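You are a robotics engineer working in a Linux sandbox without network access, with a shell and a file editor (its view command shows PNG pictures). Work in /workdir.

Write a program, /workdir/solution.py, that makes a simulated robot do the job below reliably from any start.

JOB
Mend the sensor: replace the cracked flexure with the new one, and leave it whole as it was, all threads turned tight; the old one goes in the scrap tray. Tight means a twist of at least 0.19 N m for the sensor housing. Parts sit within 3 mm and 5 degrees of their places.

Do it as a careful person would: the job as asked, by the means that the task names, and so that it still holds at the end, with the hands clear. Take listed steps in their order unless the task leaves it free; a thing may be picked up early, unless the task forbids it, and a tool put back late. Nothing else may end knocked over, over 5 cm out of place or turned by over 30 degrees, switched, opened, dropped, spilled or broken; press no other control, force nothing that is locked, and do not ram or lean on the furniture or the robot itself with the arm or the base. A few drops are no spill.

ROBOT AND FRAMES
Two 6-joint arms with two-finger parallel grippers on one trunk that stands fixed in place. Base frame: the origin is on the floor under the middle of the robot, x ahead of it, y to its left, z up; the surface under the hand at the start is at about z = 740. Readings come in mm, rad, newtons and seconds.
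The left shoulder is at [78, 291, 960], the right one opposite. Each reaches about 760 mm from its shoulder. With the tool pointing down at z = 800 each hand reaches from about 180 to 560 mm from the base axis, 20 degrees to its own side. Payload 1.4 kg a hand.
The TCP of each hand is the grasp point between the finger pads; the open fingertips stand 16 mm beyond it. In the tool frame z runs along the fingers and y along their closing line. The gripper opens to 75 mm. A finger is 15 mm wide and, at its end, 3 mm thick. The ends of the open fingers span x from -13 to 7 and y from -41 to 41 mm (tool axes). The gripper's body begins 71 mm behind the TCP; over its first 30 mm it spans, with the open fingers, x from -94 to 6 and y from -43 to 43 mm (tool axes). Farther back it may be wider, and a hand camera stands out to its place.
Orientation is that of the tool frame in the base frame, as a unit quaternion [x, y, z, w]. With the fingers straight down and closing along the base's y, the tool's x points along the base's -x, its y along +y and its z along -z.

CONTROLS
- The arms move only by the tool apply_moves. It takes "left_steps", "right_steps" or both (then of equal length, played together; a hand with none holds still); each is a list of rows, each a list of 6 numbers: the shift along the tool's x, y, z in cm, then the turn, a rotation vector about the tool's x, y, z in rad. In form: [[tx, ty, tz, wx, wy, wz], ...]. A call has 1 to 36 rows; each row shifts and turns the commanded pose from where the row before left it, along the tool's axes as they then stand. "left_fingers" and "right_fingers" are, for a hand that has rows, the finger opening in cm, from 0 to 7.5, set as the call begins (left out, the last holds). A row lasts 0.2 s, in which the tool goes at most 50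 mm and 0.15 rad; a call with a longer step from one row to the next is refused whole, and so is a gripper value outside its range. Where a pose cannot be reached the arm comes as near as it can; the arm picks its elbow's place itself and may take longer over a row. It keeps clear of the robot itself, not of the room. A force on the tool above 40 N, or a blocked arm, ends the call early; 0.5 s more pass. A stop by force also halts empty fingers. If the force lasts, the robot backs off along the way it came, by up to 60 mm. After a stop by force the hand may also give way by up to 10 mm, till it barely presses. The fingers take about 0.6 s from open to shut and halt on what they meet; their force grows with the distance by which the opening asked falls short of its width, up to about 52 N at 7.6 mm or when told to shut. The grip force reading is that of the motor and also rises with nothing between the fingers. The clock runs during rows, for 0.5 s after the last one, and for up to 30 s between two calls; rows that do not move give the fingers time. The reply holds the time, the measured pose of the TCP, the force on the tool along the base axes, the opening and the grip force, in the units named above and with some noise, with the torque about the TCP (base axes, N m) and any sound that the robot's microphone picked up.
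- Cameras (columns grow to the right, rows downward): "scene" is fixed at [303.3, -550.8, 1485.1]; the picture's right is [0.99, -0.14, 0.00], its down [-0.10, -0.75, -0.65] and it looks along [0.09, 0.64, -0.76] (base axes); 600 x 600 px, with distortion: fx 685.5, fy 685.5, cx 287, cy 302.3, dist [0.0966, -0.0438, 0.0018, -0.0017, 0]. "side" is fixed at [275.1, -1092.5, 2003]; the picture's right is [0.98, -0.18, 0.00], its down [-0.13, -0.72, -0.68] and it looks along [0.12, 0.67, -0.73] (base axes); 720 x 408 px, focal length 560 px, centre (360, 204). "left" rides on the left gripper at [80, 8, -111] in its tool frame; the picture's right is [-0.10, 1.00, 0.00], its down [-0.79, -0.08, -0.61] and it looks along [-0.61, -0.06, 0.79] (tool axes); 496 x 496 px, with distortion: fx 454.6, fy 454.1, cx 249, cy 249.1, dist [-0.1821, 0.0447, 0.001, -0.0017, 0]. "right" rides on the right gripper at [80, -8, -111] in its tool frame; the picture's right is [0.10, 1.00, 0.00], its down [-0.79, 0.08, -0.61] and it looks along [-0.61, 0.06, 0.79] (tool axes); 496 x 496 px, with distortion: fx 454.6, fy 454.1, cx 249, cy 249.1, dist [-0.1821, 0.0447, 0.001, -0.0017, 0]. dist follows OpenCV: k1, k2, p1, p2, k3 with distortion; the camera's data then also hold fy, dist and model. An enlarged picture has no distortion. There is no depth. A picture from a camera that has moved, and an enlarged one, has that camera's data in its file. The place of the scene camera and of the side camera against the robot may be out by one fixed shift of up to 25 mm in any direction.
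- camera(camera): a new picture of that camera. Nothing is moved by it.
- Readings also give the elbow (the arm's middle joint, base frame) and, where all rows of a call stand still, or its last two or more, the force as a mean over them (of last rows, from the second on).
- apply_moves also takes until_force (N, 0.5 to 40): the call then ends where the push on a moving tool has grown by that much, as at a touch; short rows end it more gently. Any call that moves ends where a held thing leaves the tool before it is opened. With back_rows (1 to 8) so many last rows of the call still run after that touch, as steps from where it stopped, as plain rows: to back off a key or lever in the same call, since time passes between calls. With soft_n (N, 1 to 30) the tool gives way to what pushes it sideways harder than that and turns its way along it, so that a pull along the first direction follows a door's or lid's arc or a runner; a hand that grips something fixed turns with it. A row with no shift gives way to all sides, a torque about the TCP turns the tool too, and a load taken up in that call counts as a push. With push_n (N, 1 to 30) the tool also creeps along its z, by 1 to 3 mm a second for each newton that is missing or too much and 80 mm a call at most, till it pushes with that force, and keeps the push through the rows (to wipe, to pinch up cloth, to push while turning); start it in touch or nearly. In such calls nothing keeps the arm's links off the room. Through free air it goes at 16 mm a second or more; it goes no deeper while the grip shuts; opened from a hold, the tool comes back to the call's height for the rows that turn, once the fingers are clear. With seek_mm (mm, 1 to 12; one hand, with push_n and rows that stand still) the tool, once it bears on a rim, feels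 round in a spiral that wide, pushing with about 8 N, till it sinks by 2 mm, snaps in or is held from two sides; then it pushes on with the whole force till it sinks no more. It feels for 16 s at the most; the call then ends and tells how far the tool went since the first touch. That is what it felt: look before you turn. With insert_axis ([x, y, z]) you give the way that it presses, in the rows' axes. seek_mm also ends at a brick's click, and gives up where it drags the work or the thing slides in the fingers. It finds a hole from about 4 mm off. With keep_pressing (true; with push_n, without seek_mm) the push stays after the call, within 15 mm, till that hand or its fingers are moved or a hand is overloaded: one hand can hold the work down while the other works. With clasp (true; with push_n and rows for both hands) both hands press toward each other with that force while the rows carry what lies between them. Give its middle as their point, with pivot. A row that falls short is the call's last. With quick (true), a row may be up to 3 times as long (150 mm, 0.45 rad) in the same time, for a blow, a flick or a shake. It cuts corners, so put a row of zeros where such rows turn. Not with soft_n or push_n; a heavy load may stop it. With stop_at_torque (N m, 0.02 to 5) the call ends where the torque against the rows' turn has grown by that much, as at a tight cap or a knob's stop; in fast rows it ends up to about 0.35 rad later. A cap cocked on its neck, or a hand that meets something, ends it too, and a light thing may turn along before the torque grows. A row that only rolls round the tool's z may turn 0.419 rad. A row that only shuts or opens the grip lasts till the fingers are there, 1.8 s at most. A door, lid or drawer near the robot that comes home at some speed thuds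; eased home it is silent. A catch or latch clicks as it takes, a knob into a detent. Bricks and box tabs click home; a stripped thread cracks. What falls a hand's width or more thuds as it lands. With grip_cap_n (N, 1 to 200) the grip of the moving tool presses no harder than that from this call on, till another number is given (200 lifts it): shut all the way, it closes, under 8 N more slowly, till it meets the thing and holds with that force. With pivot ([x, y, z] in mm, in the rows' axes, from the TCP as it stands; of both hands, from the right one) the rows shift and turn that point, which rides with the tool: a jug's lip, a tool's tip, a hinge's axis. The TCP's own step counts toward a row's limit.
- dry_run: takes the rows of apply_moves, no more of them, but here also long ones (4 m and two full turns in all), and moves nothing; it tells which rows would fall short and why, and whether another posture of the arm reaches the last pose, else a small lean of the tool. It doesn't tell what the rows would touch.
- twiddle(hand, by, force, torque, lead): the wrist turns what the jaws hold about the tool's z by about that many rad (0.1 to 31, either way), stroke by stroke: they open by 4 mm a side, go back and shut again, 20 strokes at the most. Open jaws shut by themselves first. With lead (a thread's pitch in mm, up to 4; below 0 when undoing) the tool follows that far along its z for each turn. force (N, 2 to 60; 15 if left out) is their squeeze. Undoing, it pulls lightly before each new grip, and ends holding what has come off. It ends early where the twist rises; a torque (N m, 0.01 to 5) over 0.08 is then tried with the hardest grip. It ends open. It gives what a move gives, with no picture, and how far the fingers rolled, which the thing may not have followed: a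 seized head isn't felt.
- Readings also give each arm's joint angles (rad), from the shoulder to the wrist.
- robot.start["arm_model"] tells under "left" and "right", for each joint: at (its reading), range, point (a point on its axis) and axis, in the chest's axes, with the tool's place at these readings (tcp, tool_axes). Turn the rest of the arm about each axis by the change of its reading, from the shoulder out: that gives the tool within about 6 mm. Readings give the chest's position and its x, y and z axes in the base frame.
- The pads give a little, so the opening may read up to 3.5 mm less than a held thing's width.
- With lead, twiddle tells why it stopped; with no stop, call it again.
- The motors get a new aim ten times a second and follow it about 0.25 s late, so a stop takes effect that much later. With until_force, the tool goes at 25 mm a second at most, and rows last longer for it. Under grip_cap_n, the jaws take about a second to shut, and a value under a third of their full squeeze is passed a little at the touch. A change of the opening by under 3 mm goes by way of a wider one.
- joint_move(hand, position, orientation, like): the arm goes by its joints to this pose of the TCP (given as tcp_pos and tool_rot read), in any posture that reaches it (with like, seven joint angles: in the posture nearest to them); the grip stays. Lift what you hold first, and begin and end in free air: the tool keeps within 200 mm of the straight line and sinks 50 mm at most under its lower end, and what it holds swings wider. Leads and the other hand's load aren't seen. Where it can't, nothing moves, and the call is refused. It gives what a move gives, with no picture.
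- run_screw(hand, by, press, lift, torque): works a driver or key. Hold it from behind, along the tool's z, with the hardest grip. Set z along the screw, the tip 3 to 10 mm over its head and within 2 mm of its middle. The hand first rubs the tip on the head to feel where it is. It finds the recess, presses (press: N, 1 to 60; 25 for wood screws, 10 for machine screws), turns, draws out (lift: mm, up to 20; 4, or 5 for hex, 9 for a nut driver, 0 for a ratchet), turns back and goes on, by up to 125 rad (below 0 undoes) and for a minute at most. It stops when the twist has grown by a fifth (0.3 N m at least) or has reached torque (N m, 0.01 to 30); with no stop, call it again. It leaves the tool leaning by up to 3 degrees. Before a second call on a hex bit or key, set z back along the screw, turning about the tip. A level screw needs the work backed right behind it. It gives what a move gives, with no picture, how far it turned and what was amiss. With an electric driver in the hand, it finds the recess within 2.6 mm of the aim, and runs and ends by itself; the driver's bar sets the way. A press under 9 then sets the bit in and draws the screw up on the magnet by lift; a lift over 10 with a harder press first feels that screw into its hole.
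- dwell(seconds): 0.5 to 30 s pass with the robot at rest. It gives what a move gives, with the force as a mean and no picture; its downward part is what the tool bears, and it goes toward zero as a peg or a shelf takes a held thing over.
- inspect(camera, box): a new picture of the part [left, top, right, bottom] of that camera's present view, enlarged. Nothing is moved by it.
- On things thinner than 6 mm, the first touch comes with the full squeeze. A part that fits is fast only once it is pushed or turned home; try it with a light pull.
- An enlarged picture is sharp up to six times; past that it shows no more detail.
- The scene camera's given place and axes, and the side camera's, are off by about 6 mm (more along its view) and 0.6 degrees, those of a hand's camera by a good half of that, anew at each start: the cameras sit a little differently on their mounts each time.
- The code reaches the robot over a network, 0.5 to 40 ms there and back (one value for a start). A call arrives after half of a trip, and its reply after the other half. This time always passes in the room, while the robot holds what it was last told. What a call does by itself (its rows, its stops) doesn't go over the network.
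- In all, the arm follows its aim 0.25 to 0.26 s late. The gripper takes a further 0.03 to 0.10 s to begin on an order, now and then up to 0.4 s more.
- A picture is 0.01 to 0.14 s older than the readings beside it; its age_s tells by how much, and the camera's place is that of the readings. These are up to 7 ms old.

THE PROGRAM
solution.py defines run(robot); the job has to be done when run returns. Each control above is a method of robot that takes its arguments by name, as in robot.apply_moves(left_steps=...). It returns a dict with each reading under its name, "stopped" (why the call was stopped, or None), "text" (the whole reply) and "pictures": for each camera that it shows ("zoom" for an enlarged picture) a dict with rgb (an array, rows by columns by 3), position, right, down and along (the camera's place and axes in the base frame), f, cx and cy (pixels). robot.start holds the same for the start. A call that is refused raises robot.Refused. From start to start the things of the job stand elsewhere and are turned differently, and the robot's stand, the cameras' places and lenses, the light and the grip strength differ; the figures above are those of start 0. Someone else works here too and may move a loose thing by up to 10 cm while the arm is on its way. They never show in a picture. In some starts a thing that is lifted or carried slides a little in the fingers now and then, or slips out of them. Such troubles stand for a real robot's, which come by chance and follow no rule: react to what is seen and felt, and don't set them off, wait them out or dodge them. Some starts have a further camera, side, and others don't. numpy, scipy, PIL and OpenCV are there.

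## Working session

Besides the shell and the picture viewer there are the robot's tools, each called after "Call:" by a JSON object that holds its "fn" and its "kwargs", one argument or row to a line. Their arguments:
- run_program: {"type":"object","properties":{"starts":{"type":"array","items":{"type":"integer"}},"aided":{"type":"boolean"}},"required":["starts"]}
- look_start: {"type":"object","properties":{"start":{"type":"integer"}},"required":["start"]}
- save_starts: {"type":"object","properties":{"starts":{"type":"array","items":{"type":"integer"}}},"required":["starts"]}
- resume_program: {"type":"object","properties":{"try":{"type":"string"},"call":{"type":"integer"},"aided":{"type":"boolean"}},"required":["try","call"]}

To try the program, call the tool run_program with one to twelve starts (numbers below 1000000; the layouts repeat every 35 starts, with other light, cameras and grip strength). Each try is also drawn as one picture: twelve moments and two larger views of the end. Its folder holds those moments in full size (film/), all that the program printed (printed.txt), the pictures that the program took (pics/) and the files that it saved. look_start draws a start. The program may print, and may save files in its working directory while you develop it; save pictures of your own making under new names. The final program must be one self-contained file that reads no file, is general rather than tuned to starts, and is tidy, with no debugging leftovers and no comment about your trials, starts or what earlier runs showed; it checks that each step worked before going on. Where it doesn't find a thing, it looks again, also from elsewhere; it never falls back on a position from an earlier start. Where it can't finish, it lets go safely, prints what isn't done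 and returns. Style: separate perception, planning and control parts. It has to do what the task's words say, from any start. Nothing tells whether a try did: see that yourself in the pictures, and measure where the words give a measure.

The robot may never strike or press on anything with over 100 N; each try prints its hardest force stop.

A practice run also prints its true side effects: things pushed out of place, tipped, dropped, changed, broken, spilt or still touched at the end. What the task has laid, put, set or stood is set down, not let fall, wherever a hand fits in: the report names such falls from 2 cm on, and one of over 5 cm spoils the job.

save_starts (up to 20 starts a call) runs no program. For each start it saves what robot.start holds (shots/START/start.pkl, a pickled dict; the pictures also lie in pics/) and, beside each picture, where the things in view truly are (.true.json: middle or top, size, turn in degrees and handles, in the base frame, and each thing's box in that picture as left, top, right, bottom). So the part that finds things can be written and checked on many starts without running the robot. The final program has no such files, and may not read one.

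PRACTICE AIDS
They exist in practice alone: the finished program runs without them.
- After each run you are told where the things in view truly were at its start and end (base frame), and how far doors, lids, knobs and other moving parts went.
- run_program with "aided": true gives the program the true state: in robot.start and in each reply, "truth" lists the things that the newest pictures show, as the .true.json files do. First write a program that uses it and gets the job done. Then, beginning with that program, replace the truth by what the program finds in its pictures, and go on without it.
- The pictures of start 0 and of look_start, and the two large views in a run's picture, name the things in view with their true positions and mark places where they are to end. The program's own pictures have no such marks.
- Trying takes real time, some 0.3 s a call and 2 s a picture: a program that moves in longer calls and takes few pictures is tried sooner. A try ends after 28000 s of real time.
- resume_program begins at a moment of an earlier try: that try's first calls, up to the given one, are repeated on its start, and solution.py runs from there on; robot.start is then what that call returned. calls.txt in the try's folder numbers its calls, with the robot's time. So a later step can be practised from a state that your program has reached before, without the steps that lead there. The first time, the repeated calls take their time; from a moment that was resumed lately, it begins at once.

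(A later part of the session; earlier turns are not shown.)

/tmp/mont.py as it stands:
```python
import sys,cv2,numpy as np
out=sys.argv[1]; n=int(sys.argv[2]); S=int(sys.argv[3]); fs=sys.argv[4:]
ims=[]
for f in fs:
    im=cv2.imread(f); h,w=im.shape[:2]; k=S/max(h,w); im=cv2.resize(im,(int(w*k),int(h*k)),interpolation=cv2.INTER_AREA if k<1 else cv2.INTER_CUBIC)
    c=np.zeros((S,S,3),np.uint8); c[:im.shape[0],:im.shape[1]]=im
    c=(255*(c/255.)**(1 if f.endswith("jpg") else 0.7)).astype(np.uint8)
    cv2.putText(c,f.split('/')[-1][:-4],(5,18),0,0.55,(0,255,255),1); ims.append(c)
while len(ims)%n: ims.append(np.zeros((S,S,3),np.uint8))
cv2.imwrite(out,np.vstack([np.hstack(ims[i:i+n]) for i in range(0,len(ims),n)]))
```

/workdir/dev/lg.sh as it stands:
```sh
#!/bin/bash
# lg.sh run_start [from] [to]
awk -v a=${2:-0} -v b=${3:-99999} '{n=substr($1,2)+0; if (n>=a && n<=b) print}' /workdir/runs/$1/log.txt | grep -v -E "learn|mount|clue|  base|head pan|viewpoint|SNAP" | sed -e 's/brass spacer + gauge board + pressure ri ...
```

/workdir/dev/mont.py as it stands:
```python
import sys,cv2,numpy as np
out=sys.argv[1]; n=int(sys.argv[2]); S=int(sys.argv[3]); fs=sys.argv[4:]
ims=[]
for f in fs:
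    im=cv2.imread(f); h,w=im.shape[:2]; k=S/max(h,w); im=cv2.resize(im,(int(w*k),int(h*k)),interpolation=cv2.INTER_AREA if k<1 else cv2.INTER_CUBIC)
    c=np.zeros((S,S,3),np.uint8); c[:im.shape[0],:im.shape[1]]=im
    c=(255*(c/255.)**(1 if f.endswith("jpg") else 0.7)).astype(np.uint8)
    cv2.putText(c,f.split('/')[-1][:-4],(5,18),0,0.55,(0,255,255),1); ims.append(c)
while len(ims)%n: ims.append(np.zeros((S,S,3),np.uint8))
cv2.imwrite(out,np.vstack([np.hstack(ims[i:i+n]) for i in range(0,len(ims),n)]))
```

```bash
cd /workdir && python dev/mont.py /tmp/m.png 4 480 runs/023_start50/dbg/0049*observe.jpg runs/023_start50/dbg/0067*observe.jpg runs/023_start50/dbg/0074*spares.jpg runs/023_start50/dbg/0074*held.jpg runs/023_start53/dbg/0035*spares.jpg $(ls runs/023_start38/dbg/*observe.jpg | tail -3); W=150 dev/lg.sh 023_start38 100 250 | grep -v -E "hold|at grasp|site " | head -60
```

```text
[104] lowered 0.78 [ 0.87 0.4 0.78 -0.06 -0.4 -0.31]
[107] observe housing 0.82 156 [ 0.04 -0.14 -0.57 0.42 0.67 -0. ] TRUTH [310.0, 162.0, 769.0] yaw 26.0 tilt 0 mine [316.6 165.6 769.4] yaw -0 lean 0.4
[107] === STEP ['OLD', 'S', 'G', 'C'] [('NEW', ([261.2, 38.9, 741.8])), ('stylus', ([ 393.2, -122.7, 749.8])), ('housing', ([316.4, 165.7, 740.2]))] [
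[107] grasp STACK 100.00 None None
[107] grasp STACK 3.19 left 11.46
[120] === STEP ['OLD'] [('NEW', ([261.2, 38.9, 741.8])), ('stylus', ([ 393.2, -122.7, 749.8])), ('housing', ([316.4, 165.7, 740.2]))] ['STACK', None]
[121] INJECT S [332.47 200.46 832.87]
[124] !!! TROUBLE injected drop
[129] === STEP ['OLD'] [('NEW', ([261.2, 38.9, 741.8])), ('stylus', ([ 393.2, -122.7, 749.8])), ('housing', ([316.4, 165.7, 740.2])), ('C', None), ('G
[135] observe C 0.75 144 [ 1.67 0.8 -1.97 -1.7 -1.2 -1.09] TRUTH [366.0, 386.0, 745.0] yaw 13.0 tilt 180 mine [365.6 396.8 747.7] yaw -76 lean 1.5
[138] observe G 0.59 124 [-1.01 0.23 -0.29 -0.88 0.43 -1. ] TRUTH [354.0, 295.0, 746.0] yaw 40.0 tilt 180 mine [356.8 303.5 744.5] yaw -48 lean 1.6
[141] observe S 0.71 136 [-0.97 0.47 1.51 0.26 -0.64 2.13] TRUTH [349.0, 259.0, 753.0] yaw 42.0 tilt 162 mine [352.7 267. 754.3] yaw -47 lean 17.2
[141] === STEP ['OLD'] [('NEW', ([261.2, 38.9, 741.8])), ('stylus', ([ 393.2, -122.7, 749.8])), ('housing', ([316.4, 165.7, 740.2])), ('C', ([365.6, 3
[141] grasp S 100.00 None None
[141] grasp S 4.72 left 20.05
[144] observe S 0.78 150 [-1.51 -1.5 1.26 1.24 -0.01 0.83] TRUTH [349.0, 259.0, 753.0] yaw 42.0 tilt 162 mine [351.2 265.4 755.5] yaw -46 lean 18.4
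[146] observe S 0.77 147 [ 0.17 0.98 -0. -0.17 -0.26 0.2 ] TRUTH [349.0, 259.0, 753.0] yaw 42.0 tilt 162 mine [351.3 266.4 755.5] yaw -46 lean 18.3
[148] observe S 0.81 155 [-0.24 0.44 -0.69 -0.16 -0.18 -0.47] TRUTH [349.0, 259.0, 753.0] yaw 42.0 tilt 162 mine [351.1 266.8 754.8] yaw -46 lean 18.2
[153] === STEP ['OLD'] [('NEW', ([261.2, 38.9, 741.8])), ('stylus', ([ 393.2, -122.7, 749.8])), ('housing', ([316.4, 165.7, 740.2])), ('C', ([365.6, 3
[158] lowered 2.00 [ 0.46 -1.84 2. 0.15 0.23 0.15]
[161] observe S 0.86 166 [ 0. -1.74 0.77 0.52 -0.99 0.67] TRUTH [500.0, 14.0, 745.0] yaw 39.0 tilt 180 mine [510.5 22. 747.8] yaw -49 lean 1.0
[161] === STEP ['OLD'] [('NEW', ([261.2, 38.9, 741.8])), ('stylus', ([ 393.2, -122.7, 749.8])), ('housing', ([316.4, 165.7, 740.2])), ('C', ([365.6, 3
[167] observe G 0.65 137 [-2.06 1.29 1.95 0.9 0.95 -2.54] TRUTH [354.0, 295.0, 745.0] yaw 40.0 tilt 180 mine [355.8 303.3 745.4] yaw -48 lean 1.2
[167] === STEP ['OLD'] [('NEW', ([261.2, 38.9, 741.8])), ('stylus', ([ 393.2, -122.7, 749.8])), ('housing', ([316.4, 165.7, 740.2])), ('C', ([365.6, 3
[167] grasp OLD 0.86 left 11.46
[179] === STEP [] [('NEW', ([261.2, 38.9, 741.8])), ('stylus', ([ 393.2, -122.7, 749.8])), ('housing', ([316.4, 165.7, 740.2])), ('C', ([365.6, 396.9,
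[184] lowered 0.58 [ 1.35 -0.37 0.58 -0.05 0.1 0.39]
[187] observe OLD 0.81 206 [ 0.5 -1.43 0.73 1.59 -1.27 0.58] TRUTH [444.0, 246.0, 750.0] yaw -64.0 tilt 0 mine [449.5 255.2 751.4] yaw 29 lean 1.9
[187] === STEP [] [('NEW', ([261.2, 38.9, 741.8])), ('stylus', ([ 393.2, -122.7, 749.8])), ('housing', ([316.4, 165.7, 740.2])), ('C', ([365.6, 396.9,
[187] grasp NEW 1.39 left -0.00
[190] observe NEW 0.89 225 [ 0.52 0.05 0.5 -0.11 1.48 -0.92] TRUTH [254.0, 36.0, 746.0] yaw 126.0 tilt 0 mine [262. 39. 748.2] yaw 37 lean 2.0
[192] observe NEW 0.87 219 [-0.22 0.16 0.46 0.77 -0.12 0.23] TRUTH [254.0, 36.0, 746.0] yaw 126.0 tilt 0 mine [261.7 39.1 748.7] yaw 38 lean 1.8
[194] observe NEW 0.93 233 [-0.6 -0.51 0.15 -0.53 -0.64 -0.44] TRUTH [254.0, 36.0, 746.0] yaw 126.0 tilt 0 mine [261.1 38.6 748.9] yaw 37 lean 1.2
[199] === STEP [] [('stylus', ([ 393.2, -122.7, 749.8])), ('housing', ([316.4, 165.7, 740.2])), ('C', ([365.6, 396.9, 742.5])), ('G', ([355.9, 303.3, 
[207] lowered 0.94 [ 0.83 0.31 0.94 -0.11 0.24 0.04]
[210] observe NEW 0.72 182 [-0.92 -1.75 -1.76 -1.37 2.12 -0.02] TRUTH [375.0, 40.0, 778.0] yaw 90.0 tilt 0 mine [385.2 44.2 777.2] yaw 2 lean 2.8
[210] seated NEW [-0.16 -1.48 -0.82 -1.48 2.36 0.01]
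[210] === STEP ['NEW'] [('stylus', ([ 393.2, -122.7, 749.8])), ('housing', ([316.4, 165.7, 740.2])), ('C', ([365.6, 396.9, 742.5])), ('G', ([355.9, 30
[210] grasp S 0.15 left 11.46
[213] observe S 0.85 163 [ 0.93 2.59 -1.55 0.05 -0.61 0.14] TRUTH [500.0, 14.0, 745.0] yaw 39.0 tilt 180 mine [511.3 24.6 746.2] yaw -49 lean 1.5
[215] observe S 0.86 165 [-0.92 -0.23 0.35 -0.25 0.16 0.44] TRUTH [500.0, 14.0, 745.0] yaw 39.0 tilt 180 mine [510.4 24.4 746.5] yaw -49 lean 1.3
[217] observe S 0.83 158 [-0.32 0.3 0.91 -0.68 0.41 -0.15] TRUTH [500.0, 14.0, 745.0] yaw 39.0 tilt 180 mine [510.1 24.7 747.5] yaw -49 lean 0.8
[223] === STEP ['NEW'] [('stylus', ([ 393.2, -122.7, 749.8])), ('housing', ([316.4, 165.7, 740.2])), ('C', ([365.6, 396.9, 742.5])), ('G', ([355.9, 30
[231] lowered 1.21 [-0.98 0.6 1.21 0.16 -0.25 0.18]
[234] observe S 0.85 162 [-0.27 -1.15 0.65 0.34 0.21 -0.68] TRUTH [375.0, 40.0, 789.0] yaw 90.0 tilt 180 mine [384. 45. 790.9] yaw 2 lean 0.5
[234] seated S [-1.16 -0.48 1.87 0.5 -0.04 -0.51]
[234] === STEP ['NEW', 'S'] [('stylus', ([ 393.2, -122.7, 749.8])), ('housing', ([316.4, 165.7, 740.2])), ('C', ([365.6, 396.9, 742.5])), ('G', ([355.
[234] grasp G 0.16 left 11.46
[237] observe G 0.66 140 [ 1.77 -0.43 -0.38 0.06 -0.21 -0.16] TRUTH [354.0, 295.0, 745.0] yaw 40.0 tilt 180 mine [357.6 302.9 745. ] yaw -48 lean 1.4
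[239] observe G 0.59 125 [ 1.02 1.18 -1.2 -0.24 -0.98 0.55] TRUTH [354.0, 295.0, 745.0] yaw 40.0 tilt 180 mine [358.5 304.1 743.8] yaw -48 lean 2.3
[239] !!! TROUBLE the G is not where it was
[239] === STEP ['NEW', 'S'] [('stylus', ([ 393.2, -122.7, 749.8])), ('housing', ([316.4, 165.7, 740.2])), ('C', ([365.6, 396.9, 742.5])), ('OLD', ([44
[245] observe G 0.63 133 [-2.07 -1.26 1.68 1.05 0.94 -1.72] TRUTH [354.0, 295.0, 745.0] yaw 40.0 tilt 180 mine [356.5 302.9 745.1] yaw -48 lean 1.7
[245] === STEP ['NEW', 'S'] [('stylus', ([ 393.2, -122.7, 749.8])), ('housing', ([316.4, 165.7, 740.2])), ('C', ([365.6, 396.9, 742.5])), ('OLD', ([44
[245] grasp G 0.53 left 20.05
[248] observe G 0.62 131 [ 3.8 0.27 -1.04 -1.33 -0.86 0.04] TRUTH [354.0, 295.0, 745.0] yaw 40.0 tilt 180 mine [360.2 303.3 744.1] yaw -48 lean 2.4
[250] observe G 0.58 124 [-0.74 0.9 0.2 0.7 0.24 -0.09] TRUTH [354.0, 295.0, 745.0] yaw 40.0 tilt 180 mine [359.5 304.2 744.3] yaw -48 lean 2.1
[250] !!! TROUBLE the G is not where it was
[250] === STEP ['NEW', 'S'] [('stylus', ([ 393.2, -122.7, 749.8])), ('housing', ([316.4, 165.7, 740.2])), ('C', ([365.6, 396.9, 742.5])), ('OLD', ([44
```

View /tmp/m.png

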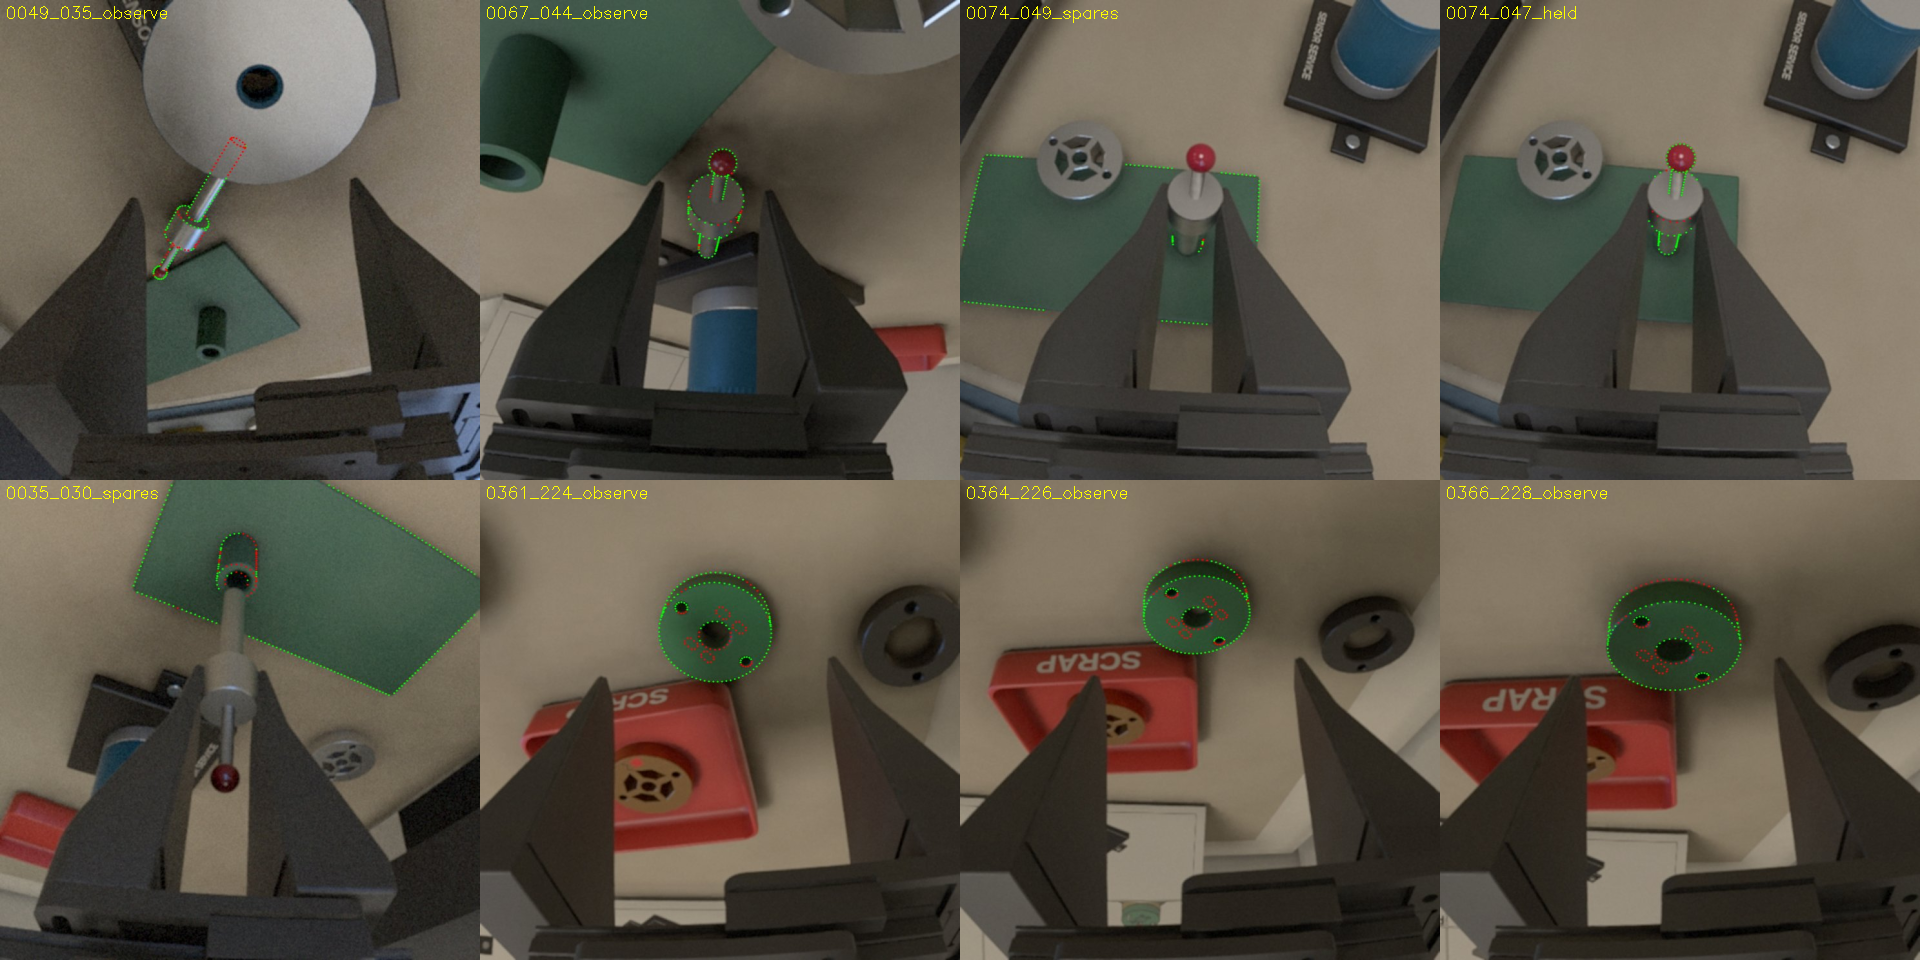

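```bash
cd /workdir; ls; wc -l src/*; cat b.sh; ls dev; ls runs | tail -20
```

```text
__pycache__
b.sh
dev
old
pics
runs
shots
solution.py
src
src_022
start0
   310 src/a_geometry.py
   120 src/b_parts.py
   484 src/c_vision.py
   187 src/d_control.py
   327 src/e_planning.py
   249 src/f_scout.py
   453 src/g_job.py
    82 src/z_debug.py
  2212 total
#!/bin/bash
# ./b.sh [state.pkl]  : development build;  ./b.sh final : tidy build
cd /workdir
if [ "$1" = final ]; then cat src/[a-y]_*.py | grep -v '#D$' | sed 's/  #F$//' > solution.py
else cat src/[a-z]_*.py | grep -v '#F$' > solution.py; [ -n "$1" ] && echo "RESUME = '/workdir/$1'" >> solution.py; [ -n "$INJ" ] && echo "INJECT = $INJ" >> solution.py; fi
python -m py_compile solution.py && wc -l solution.py; python -m pyflakes solution.py 2>/dev/null | head
armobs.pkl
base.py
cal1.py
cal2.py
cal3.py
cal4.py
cal5.py
cal_finger.py
cal_plate.py
col.py
e1.py
e10.py
e11.py
e12.py
e2.py
e3.py
e4.py
e5.py
e6.py
e7.py
e8.py
e9.py
ed.py
ex.py
kin0.py
lg.sh
lib.py
meas.py
mont.py
mounts.pkl
plan1.py
slides.py
t1.py
tr.sh
tray1.py
vis0.py
022_start14
022_start15
022_start16
022_start17
022_start2
022_start5
022_start6
022_start8
023_start35
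023_start36
023_start38
023_start39
023_start40
023_start41
023_start44
023_start47
023_start50
023_start52
023_start53
023_start54
```

```bash
cd /workdir; cat src/a_geometry.py src/b_parts.py
```

```text
"""Mend the force sensor: take it apart, swap the flexure, put it together again.

Lengths are in mm, angles in rad, poses are 4 x 4 matrices. The work frame is the
robot's base frame, pinned to the sensor's base plate as the hand cameras see it.
"""
import copy
import itertools

import cv2
import numpy as np
from scipy.spatial.transform import Rotation


class Trouble(Exception):
    """A step did not work."""


class Moved(Trouble):
    """A thing is not where the plan took it to be."""


# ======================================================================== geometry

UP = np.array([0.0, 0.0, 1.0])
MIDDLE = np.array([400.0, 0.0, 800.0])  # of the space that the hands work in


def rot(w):
    return Rotation.from_rotvec(w).as_matrix()


def rotvec(R):
    return Rotation.from_matrix(R).as_rotvec()


def pose(p=(0, 0, 0), R=np.eye(3)):
    T = np.eye(4)
    T[:3, :3], T[:3, 3] = R, p
    return T


def upright(p, yaw=0.0):
    return pose(p, rot(yaw * UP))


def inv(T):
    return pose(-T[:3, :3].T @ T[:3, 3], T[:3, :3].T)


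def apply(T, points):
    return np.asarray(points, float) @ T[:3, :3].T + T[:3, 3]


def unit(v):
    return v / np.maximum(np.linalg.norm(v, axis=-1, keepdims=True), 1e-12)


def norm(v):
    return float(np.linalg.norm(v))


def wrap(angle, period=2 * np.pi):
    return (angle + period / 2) % period - period / 2


def yaw_of(T):
    return np.arctan2(-T[..., 0, 1], T[..., 1, 1])


def lean_of(T):
    return np.arccos(np.clip(T[2, 2], -1, 1))


def apart(A, B):
    """Level distance between two poses."""
    return norm(A[:2, 3] - B[:2, 3])


def raised(T, dz):
    return pose(dz * UP) @ T


def at_height(T, z):
    return raised(T, z - T[2, 3])


def levelled(T, pivot):
    """T, set upright by a turn about its point pivot."""
    return upright(apply(T, pivot), yaw_of(T)) @ pose(-np.array(pivot, float))


def backed(T, distance):
    """The tool pose T, drawn back along the fingers."""
    return T @ pose(-distance * UP)


def spun(T, angle):
    """T, turned about its own z."""
    return T @ upright((0, 0, 0), angle)


def offset(A, B):
    """Shift and turn that lead from pose A to pose B, in the work frame's axes."""
    return np.r_[B[:3, 3] - A[:3, 3], rotvec(B[:3, :3] @ A[:3, :3].T)]


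def displaced(T, d):
    T = np.array(T, float)
    T[..., :3, 3] += d[..., :3]
    T[..., :3, :3] = rot(d[..., 3:]) @ T[..., :3, :3]
    return T


def line(A, B, pace, turn=0.12):
    """Poses along the straight way from A to B, at most pace mm and turn rad apart."""
    way = offset(A, B)
    count = int(max(1, np.ceil(norm(way[:3]) / pace), np.ceil(norm(way[3:]) / turn)))
    return [displaced(A, way * k / count) for k in range(1, count + 1)]


def tool_pose(p, yaw, pitch=0.0):
    """Fingers down, closing line level; pitch leans the fingertips away from the camera."""
    return pose(p, rot(yaw * UP) @ rot([0, -pitch, 0]) @ np.diag([-1.0, 1.0, -1.0]))


def circle(radius, count):
    a = (np.arange(count) + 0.5) * 2 * np.pi / count
    return radius * np.c_[np.cos(a), np.sin(a), 0 * a]


def slab(start, way, low, high):
    way = np.where(np.abs(way) < 1e-9, 1e-9, way)
    a, b = (low - start) / way, (high - start) / way
    return np.minimum(a, b), np.maximum(a, b)


def across(points, out, eye):
    """Normals of a level edge that are square to the line of sight; out is its normal in the level."""
    N = unit(np.cross(np.cross(UP, out), points - eye))
    return N * np.sign((N * out).sum(1))[:, None]


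class Box:
    """A flat block with rounded edges."""

    def __init__(self, low, high, bevel=0.0):
        self.low, self.high, self.bevel = np.array(low, float), np.array(high, float), bevel
        self.top = self.high[2]

    def beside(self, points):
        """Level distance of points from the solid, below zero within its outline."""
        x, y = (np.maximum(self.low[k] - points[..., k], points[..., k] - self.high[k]) for k in (0, 1))
        return np.hypot(np.maximum(x, 0), np.maximum(y, 0)) + np.minimum(np.maximum(x, y), 0)

    def entry(self, eye, ways, grow=0.0):
        """Where each ray eye + t * way enters the solid (inf if it misses)."""
        a, b = slab(eye, ways, self.low - grow, self.high + grow)
        return np.where(a.max(1) < b.min(1), a.max(1), np.inf)

    def outline(self, eye, step=2.5):
        """Points and outward normals of the outline as seen from eye."""
        low, high, points, normals = self.low + self.bevel, self.high - self.bevel, [], []
        for k, sign in itertools.product((0, 1), (-1, 1)):
            along = np.arange(self.low[1 - k] + 2, self.high[1 - k] - 1.99, step)
            P = np.zeros((len(along), 3))
            P[:, 1 - k], P[:, k] = along, high[k] if sign > 0 else low[k]
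            P[:, 2] = low[2] if (eye[k] - P[0, k]) * sign > 0 else high[2]
            N = across(P, np.tile(sign * np.eye(3)[k], (len(P), 1)), eye)
            points.append(P + self.bevel * N)
            normals.append(N)
        return np.vstack(points), np.vstack(normals)


class Cylinder:
    """An upright cylinder."""

    def __init__(self, radius, low, high, xy=(0, 0)):
        self.radius, self.low, self.high, self.xy = radius, low, high, np.array(xy, float)
        self.top = high

    def shifted(self, dz):
        return type(self)(self.radius, self.low + dz, self.high + dz, self.xy)

    def hull(self, grow=0.0):
        rim = circle(self.radius + grow, 16)
        return np.vstack([rim + [*self.xy, self.low - grow], rim + [*self.xy, self.high + grow]])

    def beside(self, points):
        return np.hypot(points[..., 0] - self.xy[0], points[..., 1] - self.xy[1]) - self.radius

    def entry(self, eye, ways, grow=0.0):
        o = eye[:2] - self.xy
        A, B = np.maximum((ways[:, :2] ** 2).sum(1), 1e-12), ways[:, :2] @ o
        D = B * B - A * (o @ o - (self.radius + grow) ** 2)
        root = np.sqrt(np.maximum(D, 0))
        a, b = slab(eye[2], ways[:, 2], self.low - grow, self.high + grow)
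        a, b = np.maximum(a, (-B - root) / A), np.minimum(b, (root - B) / A)
        return np.where((D > 0) & (a < b), a, np.inf)

    def rims(self):
        """Heights of the round edges that are wide enough to be seen."""
        return (self.high - 0.2, self.low + 0.2) if self.radius > 3 else ()

    def sides(self, eye, step=2.0):
        """Points and outward normals of the two straight outlines."""
        o = eye[:2] - self.xy
        z = np.arange(self.low + 1, self.high - 0.99, step) if norm(o) > 1.05 * self.radius else np.zeros(0)
        half = np.arccos(min(1.0, self.radius / max(norm(o), 1e-9)))
        a = np.repeat(np.arctan2(o[1], o[0]) + np.array([-half, half]), len(z))
        N = np.c_[np.cos(a), np.sin(a), 0 * a]
        return N * self.radius + np.c_[np.tile(self.xy, (len(a), 1)), np.tile(z, 2)], N


class Ball(Cylinder):
    """The ball that fills a cylinder as high as it is wide."""

    @property
    def centre(self):
        return np.r_[self.xy, self.low + self.radius]

    def entry(self, eye, ways, grow=0.0):
        t = ways @ (self.centre - eye) / (ways ** 2).sum(1)
        depth = (self.radius + grow) ** 2 - ((eye + t[:, None] * ways - self.centre) ** 2).sum(1)
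        return np.where(depth > 0, t - np.sqrt(np.abs(depth) / (ways ** 2).sum(1)), np.inf)

    def rims(self):
        return ()

    def sides(self, eye, step=1.0):
        way = unit(eye - self.centre)
        level = unit(np.cross(UP + 1e-6, way))
        N = circle(1.0, int(2 * np.pi * self.radius / step)) @ np.array([level, np.cross(way, level), way])
        return self.centre + self.radius * N, N


def in_sight(points, eye, solids, grow=0.0, reach=1.0):
    """Which points no solid hides; with reach=inf, which have none behind them either."""
    free = np.ones(len(points), bool)
    for solid in solids:
        free &= solid.entry(eye, points - eye, grow) >= reach
    return free


class Chain:
    """Kinematics of one arm."""

    def __init__(self, start, side):
        model = start["arm_model"][side]
        chest = pose(start["chest position"], np.array(start["chest axes"]).T)
        self.used = [k for k, axis in enumerate(model["axis"]) if norm(axis) > 0.5]
        self.at, self.limits = np.array(model["at"])[self.used], np.array(model["range"])[self.used]
        self.points = apply(chest, np.array(model["point"])[self.used])
        self.axes = unit(np.array(model["axis"])[self.used] @ chest[:3, :3].T)
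        self.tool = chest @ pose(model["tcp"], rot(rotvec(np.array(model["tool_axes"]).T)))
        self.sense, self.shoulder = np.sign(self.axes[0, 2]), self.points[0]

    def forward(self, q):
        """Tool axes, tool place and Jacobian for each row of joint angles."""
        R, shift, axes, points = np.tile(np.eye(3), (len(q), 1, 1)), np.zeros((len(q), 3)), [], []
        for k in range(6):
            axes.append(R @ self.axes[k])
            points.append(R @ self.points[k] + shift)
            R = R @ rot((q[:, k] - self.at[k])[:, None] * self.axes[k])
            shift = points[-1] - R @ self.points[k]
        p, axes, points = R @ self.tool[:3, 3] + shift, np.stack(axes, 1), np.stack(points, 1)
        jacobian = np.concatenate([np.cross(axes, p[:, None] - points), axes], 2).transpose(0, 2, 1)
        return R @ self.tool[:3, :3], p, jacobian

    def bearing(self, points):
        way = points - self.shoulder
        return np.arctan2(way[..., 1], way[..., 0])

    def inverse(self, poses, near=None):
        """Joint angles for each pose, and how far they miss it."""
        if near is None:
            bearing = self.bearing(poses[:, :3, 3])
            q = np.tile([0, 0.7, 1.3, 1.1, 1.57, 0], (len(poses), 1))
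            q[:, 0], q[:, 5] = self.sense * bearing, self.sense * wrap(bearing - yaw_of(poses))
        else:
            q = near.copy()
        weight = np.array([1, 1, 1, 200, 200, 200.0])
        for _ in range(9 if near is None else 4):
            R, p, J = self.forward(q)
            turn = rotvec(poses[:, :3, :3] @ R.transpose(0, 2, 1))
            miss, J = np.c_[poses[:, :3, 3] - p, turn] * weight, J * weight[:, None]
            Jt = J.transpose(0, 2, 1)
            step = np.linalg.solve(Jt @ J + 30 * np.eye(6), Jt @ miss[..., None])[..., 0]
            q += step / np.maximum(1, np.abs(step).max(1, keepdims=True) / 0.4)
            q[:, 2] = np.maximum(q[:, 2], 0.3)
        return q, np.linalg.norm(miss, axis=1)

    def between(self, A, B, pace):
        """Poses from A to B, with all joints turning evenly."""
        ends = np.array([A, B])
        first, last = self.inverse(ends, self.inverse(ends)[0])[0]
        R, p, _ = self.forward(np.linspace(first, last, int(np.abs(last - first) @ [400, 400, 300, 250, 200, 80] / pace / 1.5) + 2))
        return np.array([A, *map(pose, p[1:-1], R[1:-1]), B])

    def margin(self, q):
        """Distance of the nearest joint from its limit, or of the elbow from nearly straight."""
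        low = np.where(np.arange(6) == 2, 0.4, self.limits[:, 0])
        return np.minimum(q - low, self.limits[:, 1] - q).min(1)

    def sensitivity(self, q):
        """How offsets of the joints, of the tool and of the arm's foot displace the tool."""
        R, p, J = self.forward(q)
        tool, foot = np.zeros((len(q), 6, 6)), np.tile(np.eye(6), (len(q), 1, 1))
        tool[:, :3, :3] = tool[:, 3:, 3:] = R
        foot[:, :3, 3:] = np.cross(np.eye(3), p[:, None] - MIDDLE).transpose(0, 2, 1)
        return np.concatenate([J, tool, foot], 2)


# =========================================================================== things

TABLE = 740.0
PIN_SPACING = 19.7
PIN_TOP = 76.0
THREAD_LENGTH, LEAD = 4.6, 1.5 / (2 * np.pi)  # LEAD: the housing's rise for each rad


def round_mark(radius, z, xy=(0, 0)):
    """Points and outward normals of a level circle."""
    out = circle(1.0, int(np.clip(radius * 3, 14, 80)))
    return out * radius + [*xy, z], out


def polygon_mark(corners, z, step=1.8):
    """Points and outward normals of a level polygon whose corners go round to the left."""
    corners, points, normals = np.c_[corners, np.full(len(corners), z)], [], []
    for a, b in zip(corners, np.roll(corners, -1, 0)):
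        count = max(1, int(norm(b - a) / step))
        points.append(a + (np.arange(count)[:, None] + 0.5) / count * (b - a))
        normals.append(np.tile(unit(np.cross(b - a, UP)), (count, 1)))
    return np.vstack(points), np.vstack(normals)


def joined(marks):
    return np.vstack([m[0] for m in marks]), np.vstack([m[1] for m in marks])


def rectangle(x, y, centre=(0, 0)):
    return np.array([(x, y), (-x, y), (-x, -y), (x, -y)]) + centre


class Part:
    """A part of the sensor, with its origin in the middle of its underside.

    seat is its height over the table when fitted, body the cylinder that the fingers take,
    tip how high over the origin the fingertips end, marks the edges on the body's ends.
    """

    def __init__(self, name, seat, colour, body, marks, tip=3.3, more=(), pinned=False):
        self.name, self.seat, self.colour, self.body, self.tip, self.pinned = name, seat, colour, body, tip, pinned
        self.solids, self.marks = [body, *more], marks
        self.height, self.middle = max(solid.high for solid in self.solids), (body.low + body.high) / 2 * UP

    @property
    def prone(self):
        """The part's pose on its side, with its body over the origin and its foot towards x."""
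        foot = min(self.solids, key=lambda solid: solid.low)
        slope = np.arctan2(self.body.radius - foot.radius, foot.high)
        return pose(self.body.radius * UP, rot([0, slope - np.pi / 2, 0])) @ pose(-self.middle)


def ring(name, seat, colour, height, bore, pattern=()):
    holes = [round_mark(2.65, height, (0, side * PIN_SPACING)) for side in (-1, 1)]
    marks = [round_mark(bore, height), *holes, *(polygon_mark(corners, height) for corners in pattern)]
    return Part(name, seat, colour, Cylinder(25.15, 0, height), marks, pinned=True)


WINDOW = np.array([(7.3, 1.9), (14.6, 1.9), (10.6, 10.6), (1.9, 14.6), (1.9, 7.3)])
WINDOWS = [WINDOW @ rot(k * np.pi / 2 * UP)[:2, :2] for k in range(4)]
GAUGES = [rectangle(2, 3, centre) for centre in rectangle(10.5, 5)]

OLD = ring("cracked flexure", 32, "warm", 12, 4.45, WINDOWS)
NEW = ring("new flexure", 32, "plain", 12, 4.45, WINDOWS)
SPACER = ring("brass spacer", 44, "warm", 10, 14.0)
GAUGE = ring("gauge board", 54, "green", 12, 7.2, GAUGES)
CLAMP = ring("pressure ring", 66, "plain", 10.4, 14.0)
HOUSING = Part("housing", 24, "blue", Cylinder(29.3, 0, 58.3), [round_mark(5.6, 58.3), round_mark(26, 0)], tip=33)
RUBY = Ball(3.7, 84.1, 91.5)
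STYLUS = Part("stylus", 36, "red", Cylinder(9, 46.4, 62), [], tip=49.5,
              more=[Cylinder(4, 0, 46.4), Cylinder(2, 62, 84.5), RUBY])
AS_FOUND = [OLD, SPACER, GAUGE, CLAMP, HOUSING, STYLUS]
MENDED = [NEW, SPACER, GAUGE, CLAMP, HOUSING, STYLUS]

# The base's frame lies on the table, with y through its two tabs and its two pins.
PLATE = [Box((-50, -50, 0), (50, 50, 11.8), 0.9), Box((-11.85, 45, 0), (11.85, 72.65, 3.7), 0.6),
         Box((-11.85, -72.65, 0), (11.85, -45, 3.7), 0.6)]
PLATE_OUTLINE = [(50, -50), (50, 50), (12, 50), (12, 72.5), (-12, 72.5), (-12, 50),
                 (-50, 50), (-50, -50), (-12, -50), (-12, -72.5), (12, -72.5), (12, -50)]
COLLAR = Cylinder(29.2, 12, 24)
BOSS = Cylinder(25.5, 24, 31.6)
PINS = [Cylinder(2, 32, PIN_TOP - 2, (0, side * PIN_SPACING)) for side in (-1, 1)]

TRAY_FLOOR, TRAY_WALL = 4.0, 25.0
TRAY = [Box((-55, -55, 0), (55, 55, TRAY_FLOOR)),
        Box((-55, -55, 0), (-51, 55, TRAY_WALL)), Box((51, -55, 0), (55, 55, TRAY_WALL)),
        Box((-55, -55, 0), (55, -51, TRAY_WALL)), Box((-55, 51, 0), (55, 55, TRAY_WALL))]
SPARES = Box((-85, -45, 0), (85, 45, 6))
SOCKET, SOCKET_BORE = Cylinder(8.5, 6, 36, (45, 0)), 4.9


def stacked(parts, origin):
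    """The solids and marks of parts that sit as in the sensor, measured from the height origin."""
    if HOUSING in parts:
        parts = parts[parts.index(HOUSING):]
    solids = [solid.shifted(part.seat - origin) for part in parts for solid in part.solids]
    marks = [(P + (part.seat - origin) * UP, out) for part in parts for P, out in part.marks]
    return solids, marks


class Pile:
    """One part, or several on top of each other.

    T is the pose of the lowest (None while it is lost), depth how far the pile must rise to come free of
    what it sits in, hints the sites where it may be if lost. A fallen pile may lie anyhow.
    """

    def __init__(self, parts, T, depth=0.0, hints=(), fallen=False):
        self.parts, self.foot, self.T, self.depth = list(parts), parts[0], T, depth
        self.hints, self.fallen, self.misses = list(hints), fallen, 0
        self.solids, self.marks = stacked(self.parts, self.foot.seat)
        self.height = max(solid.high for solid in self.solids)
        self.width = 2 * self.foot.body.radius
        self.opening = min(75.0, self.width + 16)
        self.name = " + ".join(part.name for part in parts)

    def hull(self, grow=0.0):
        return np.vstack([solid.hull(grow) for solid in self.solids])
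```

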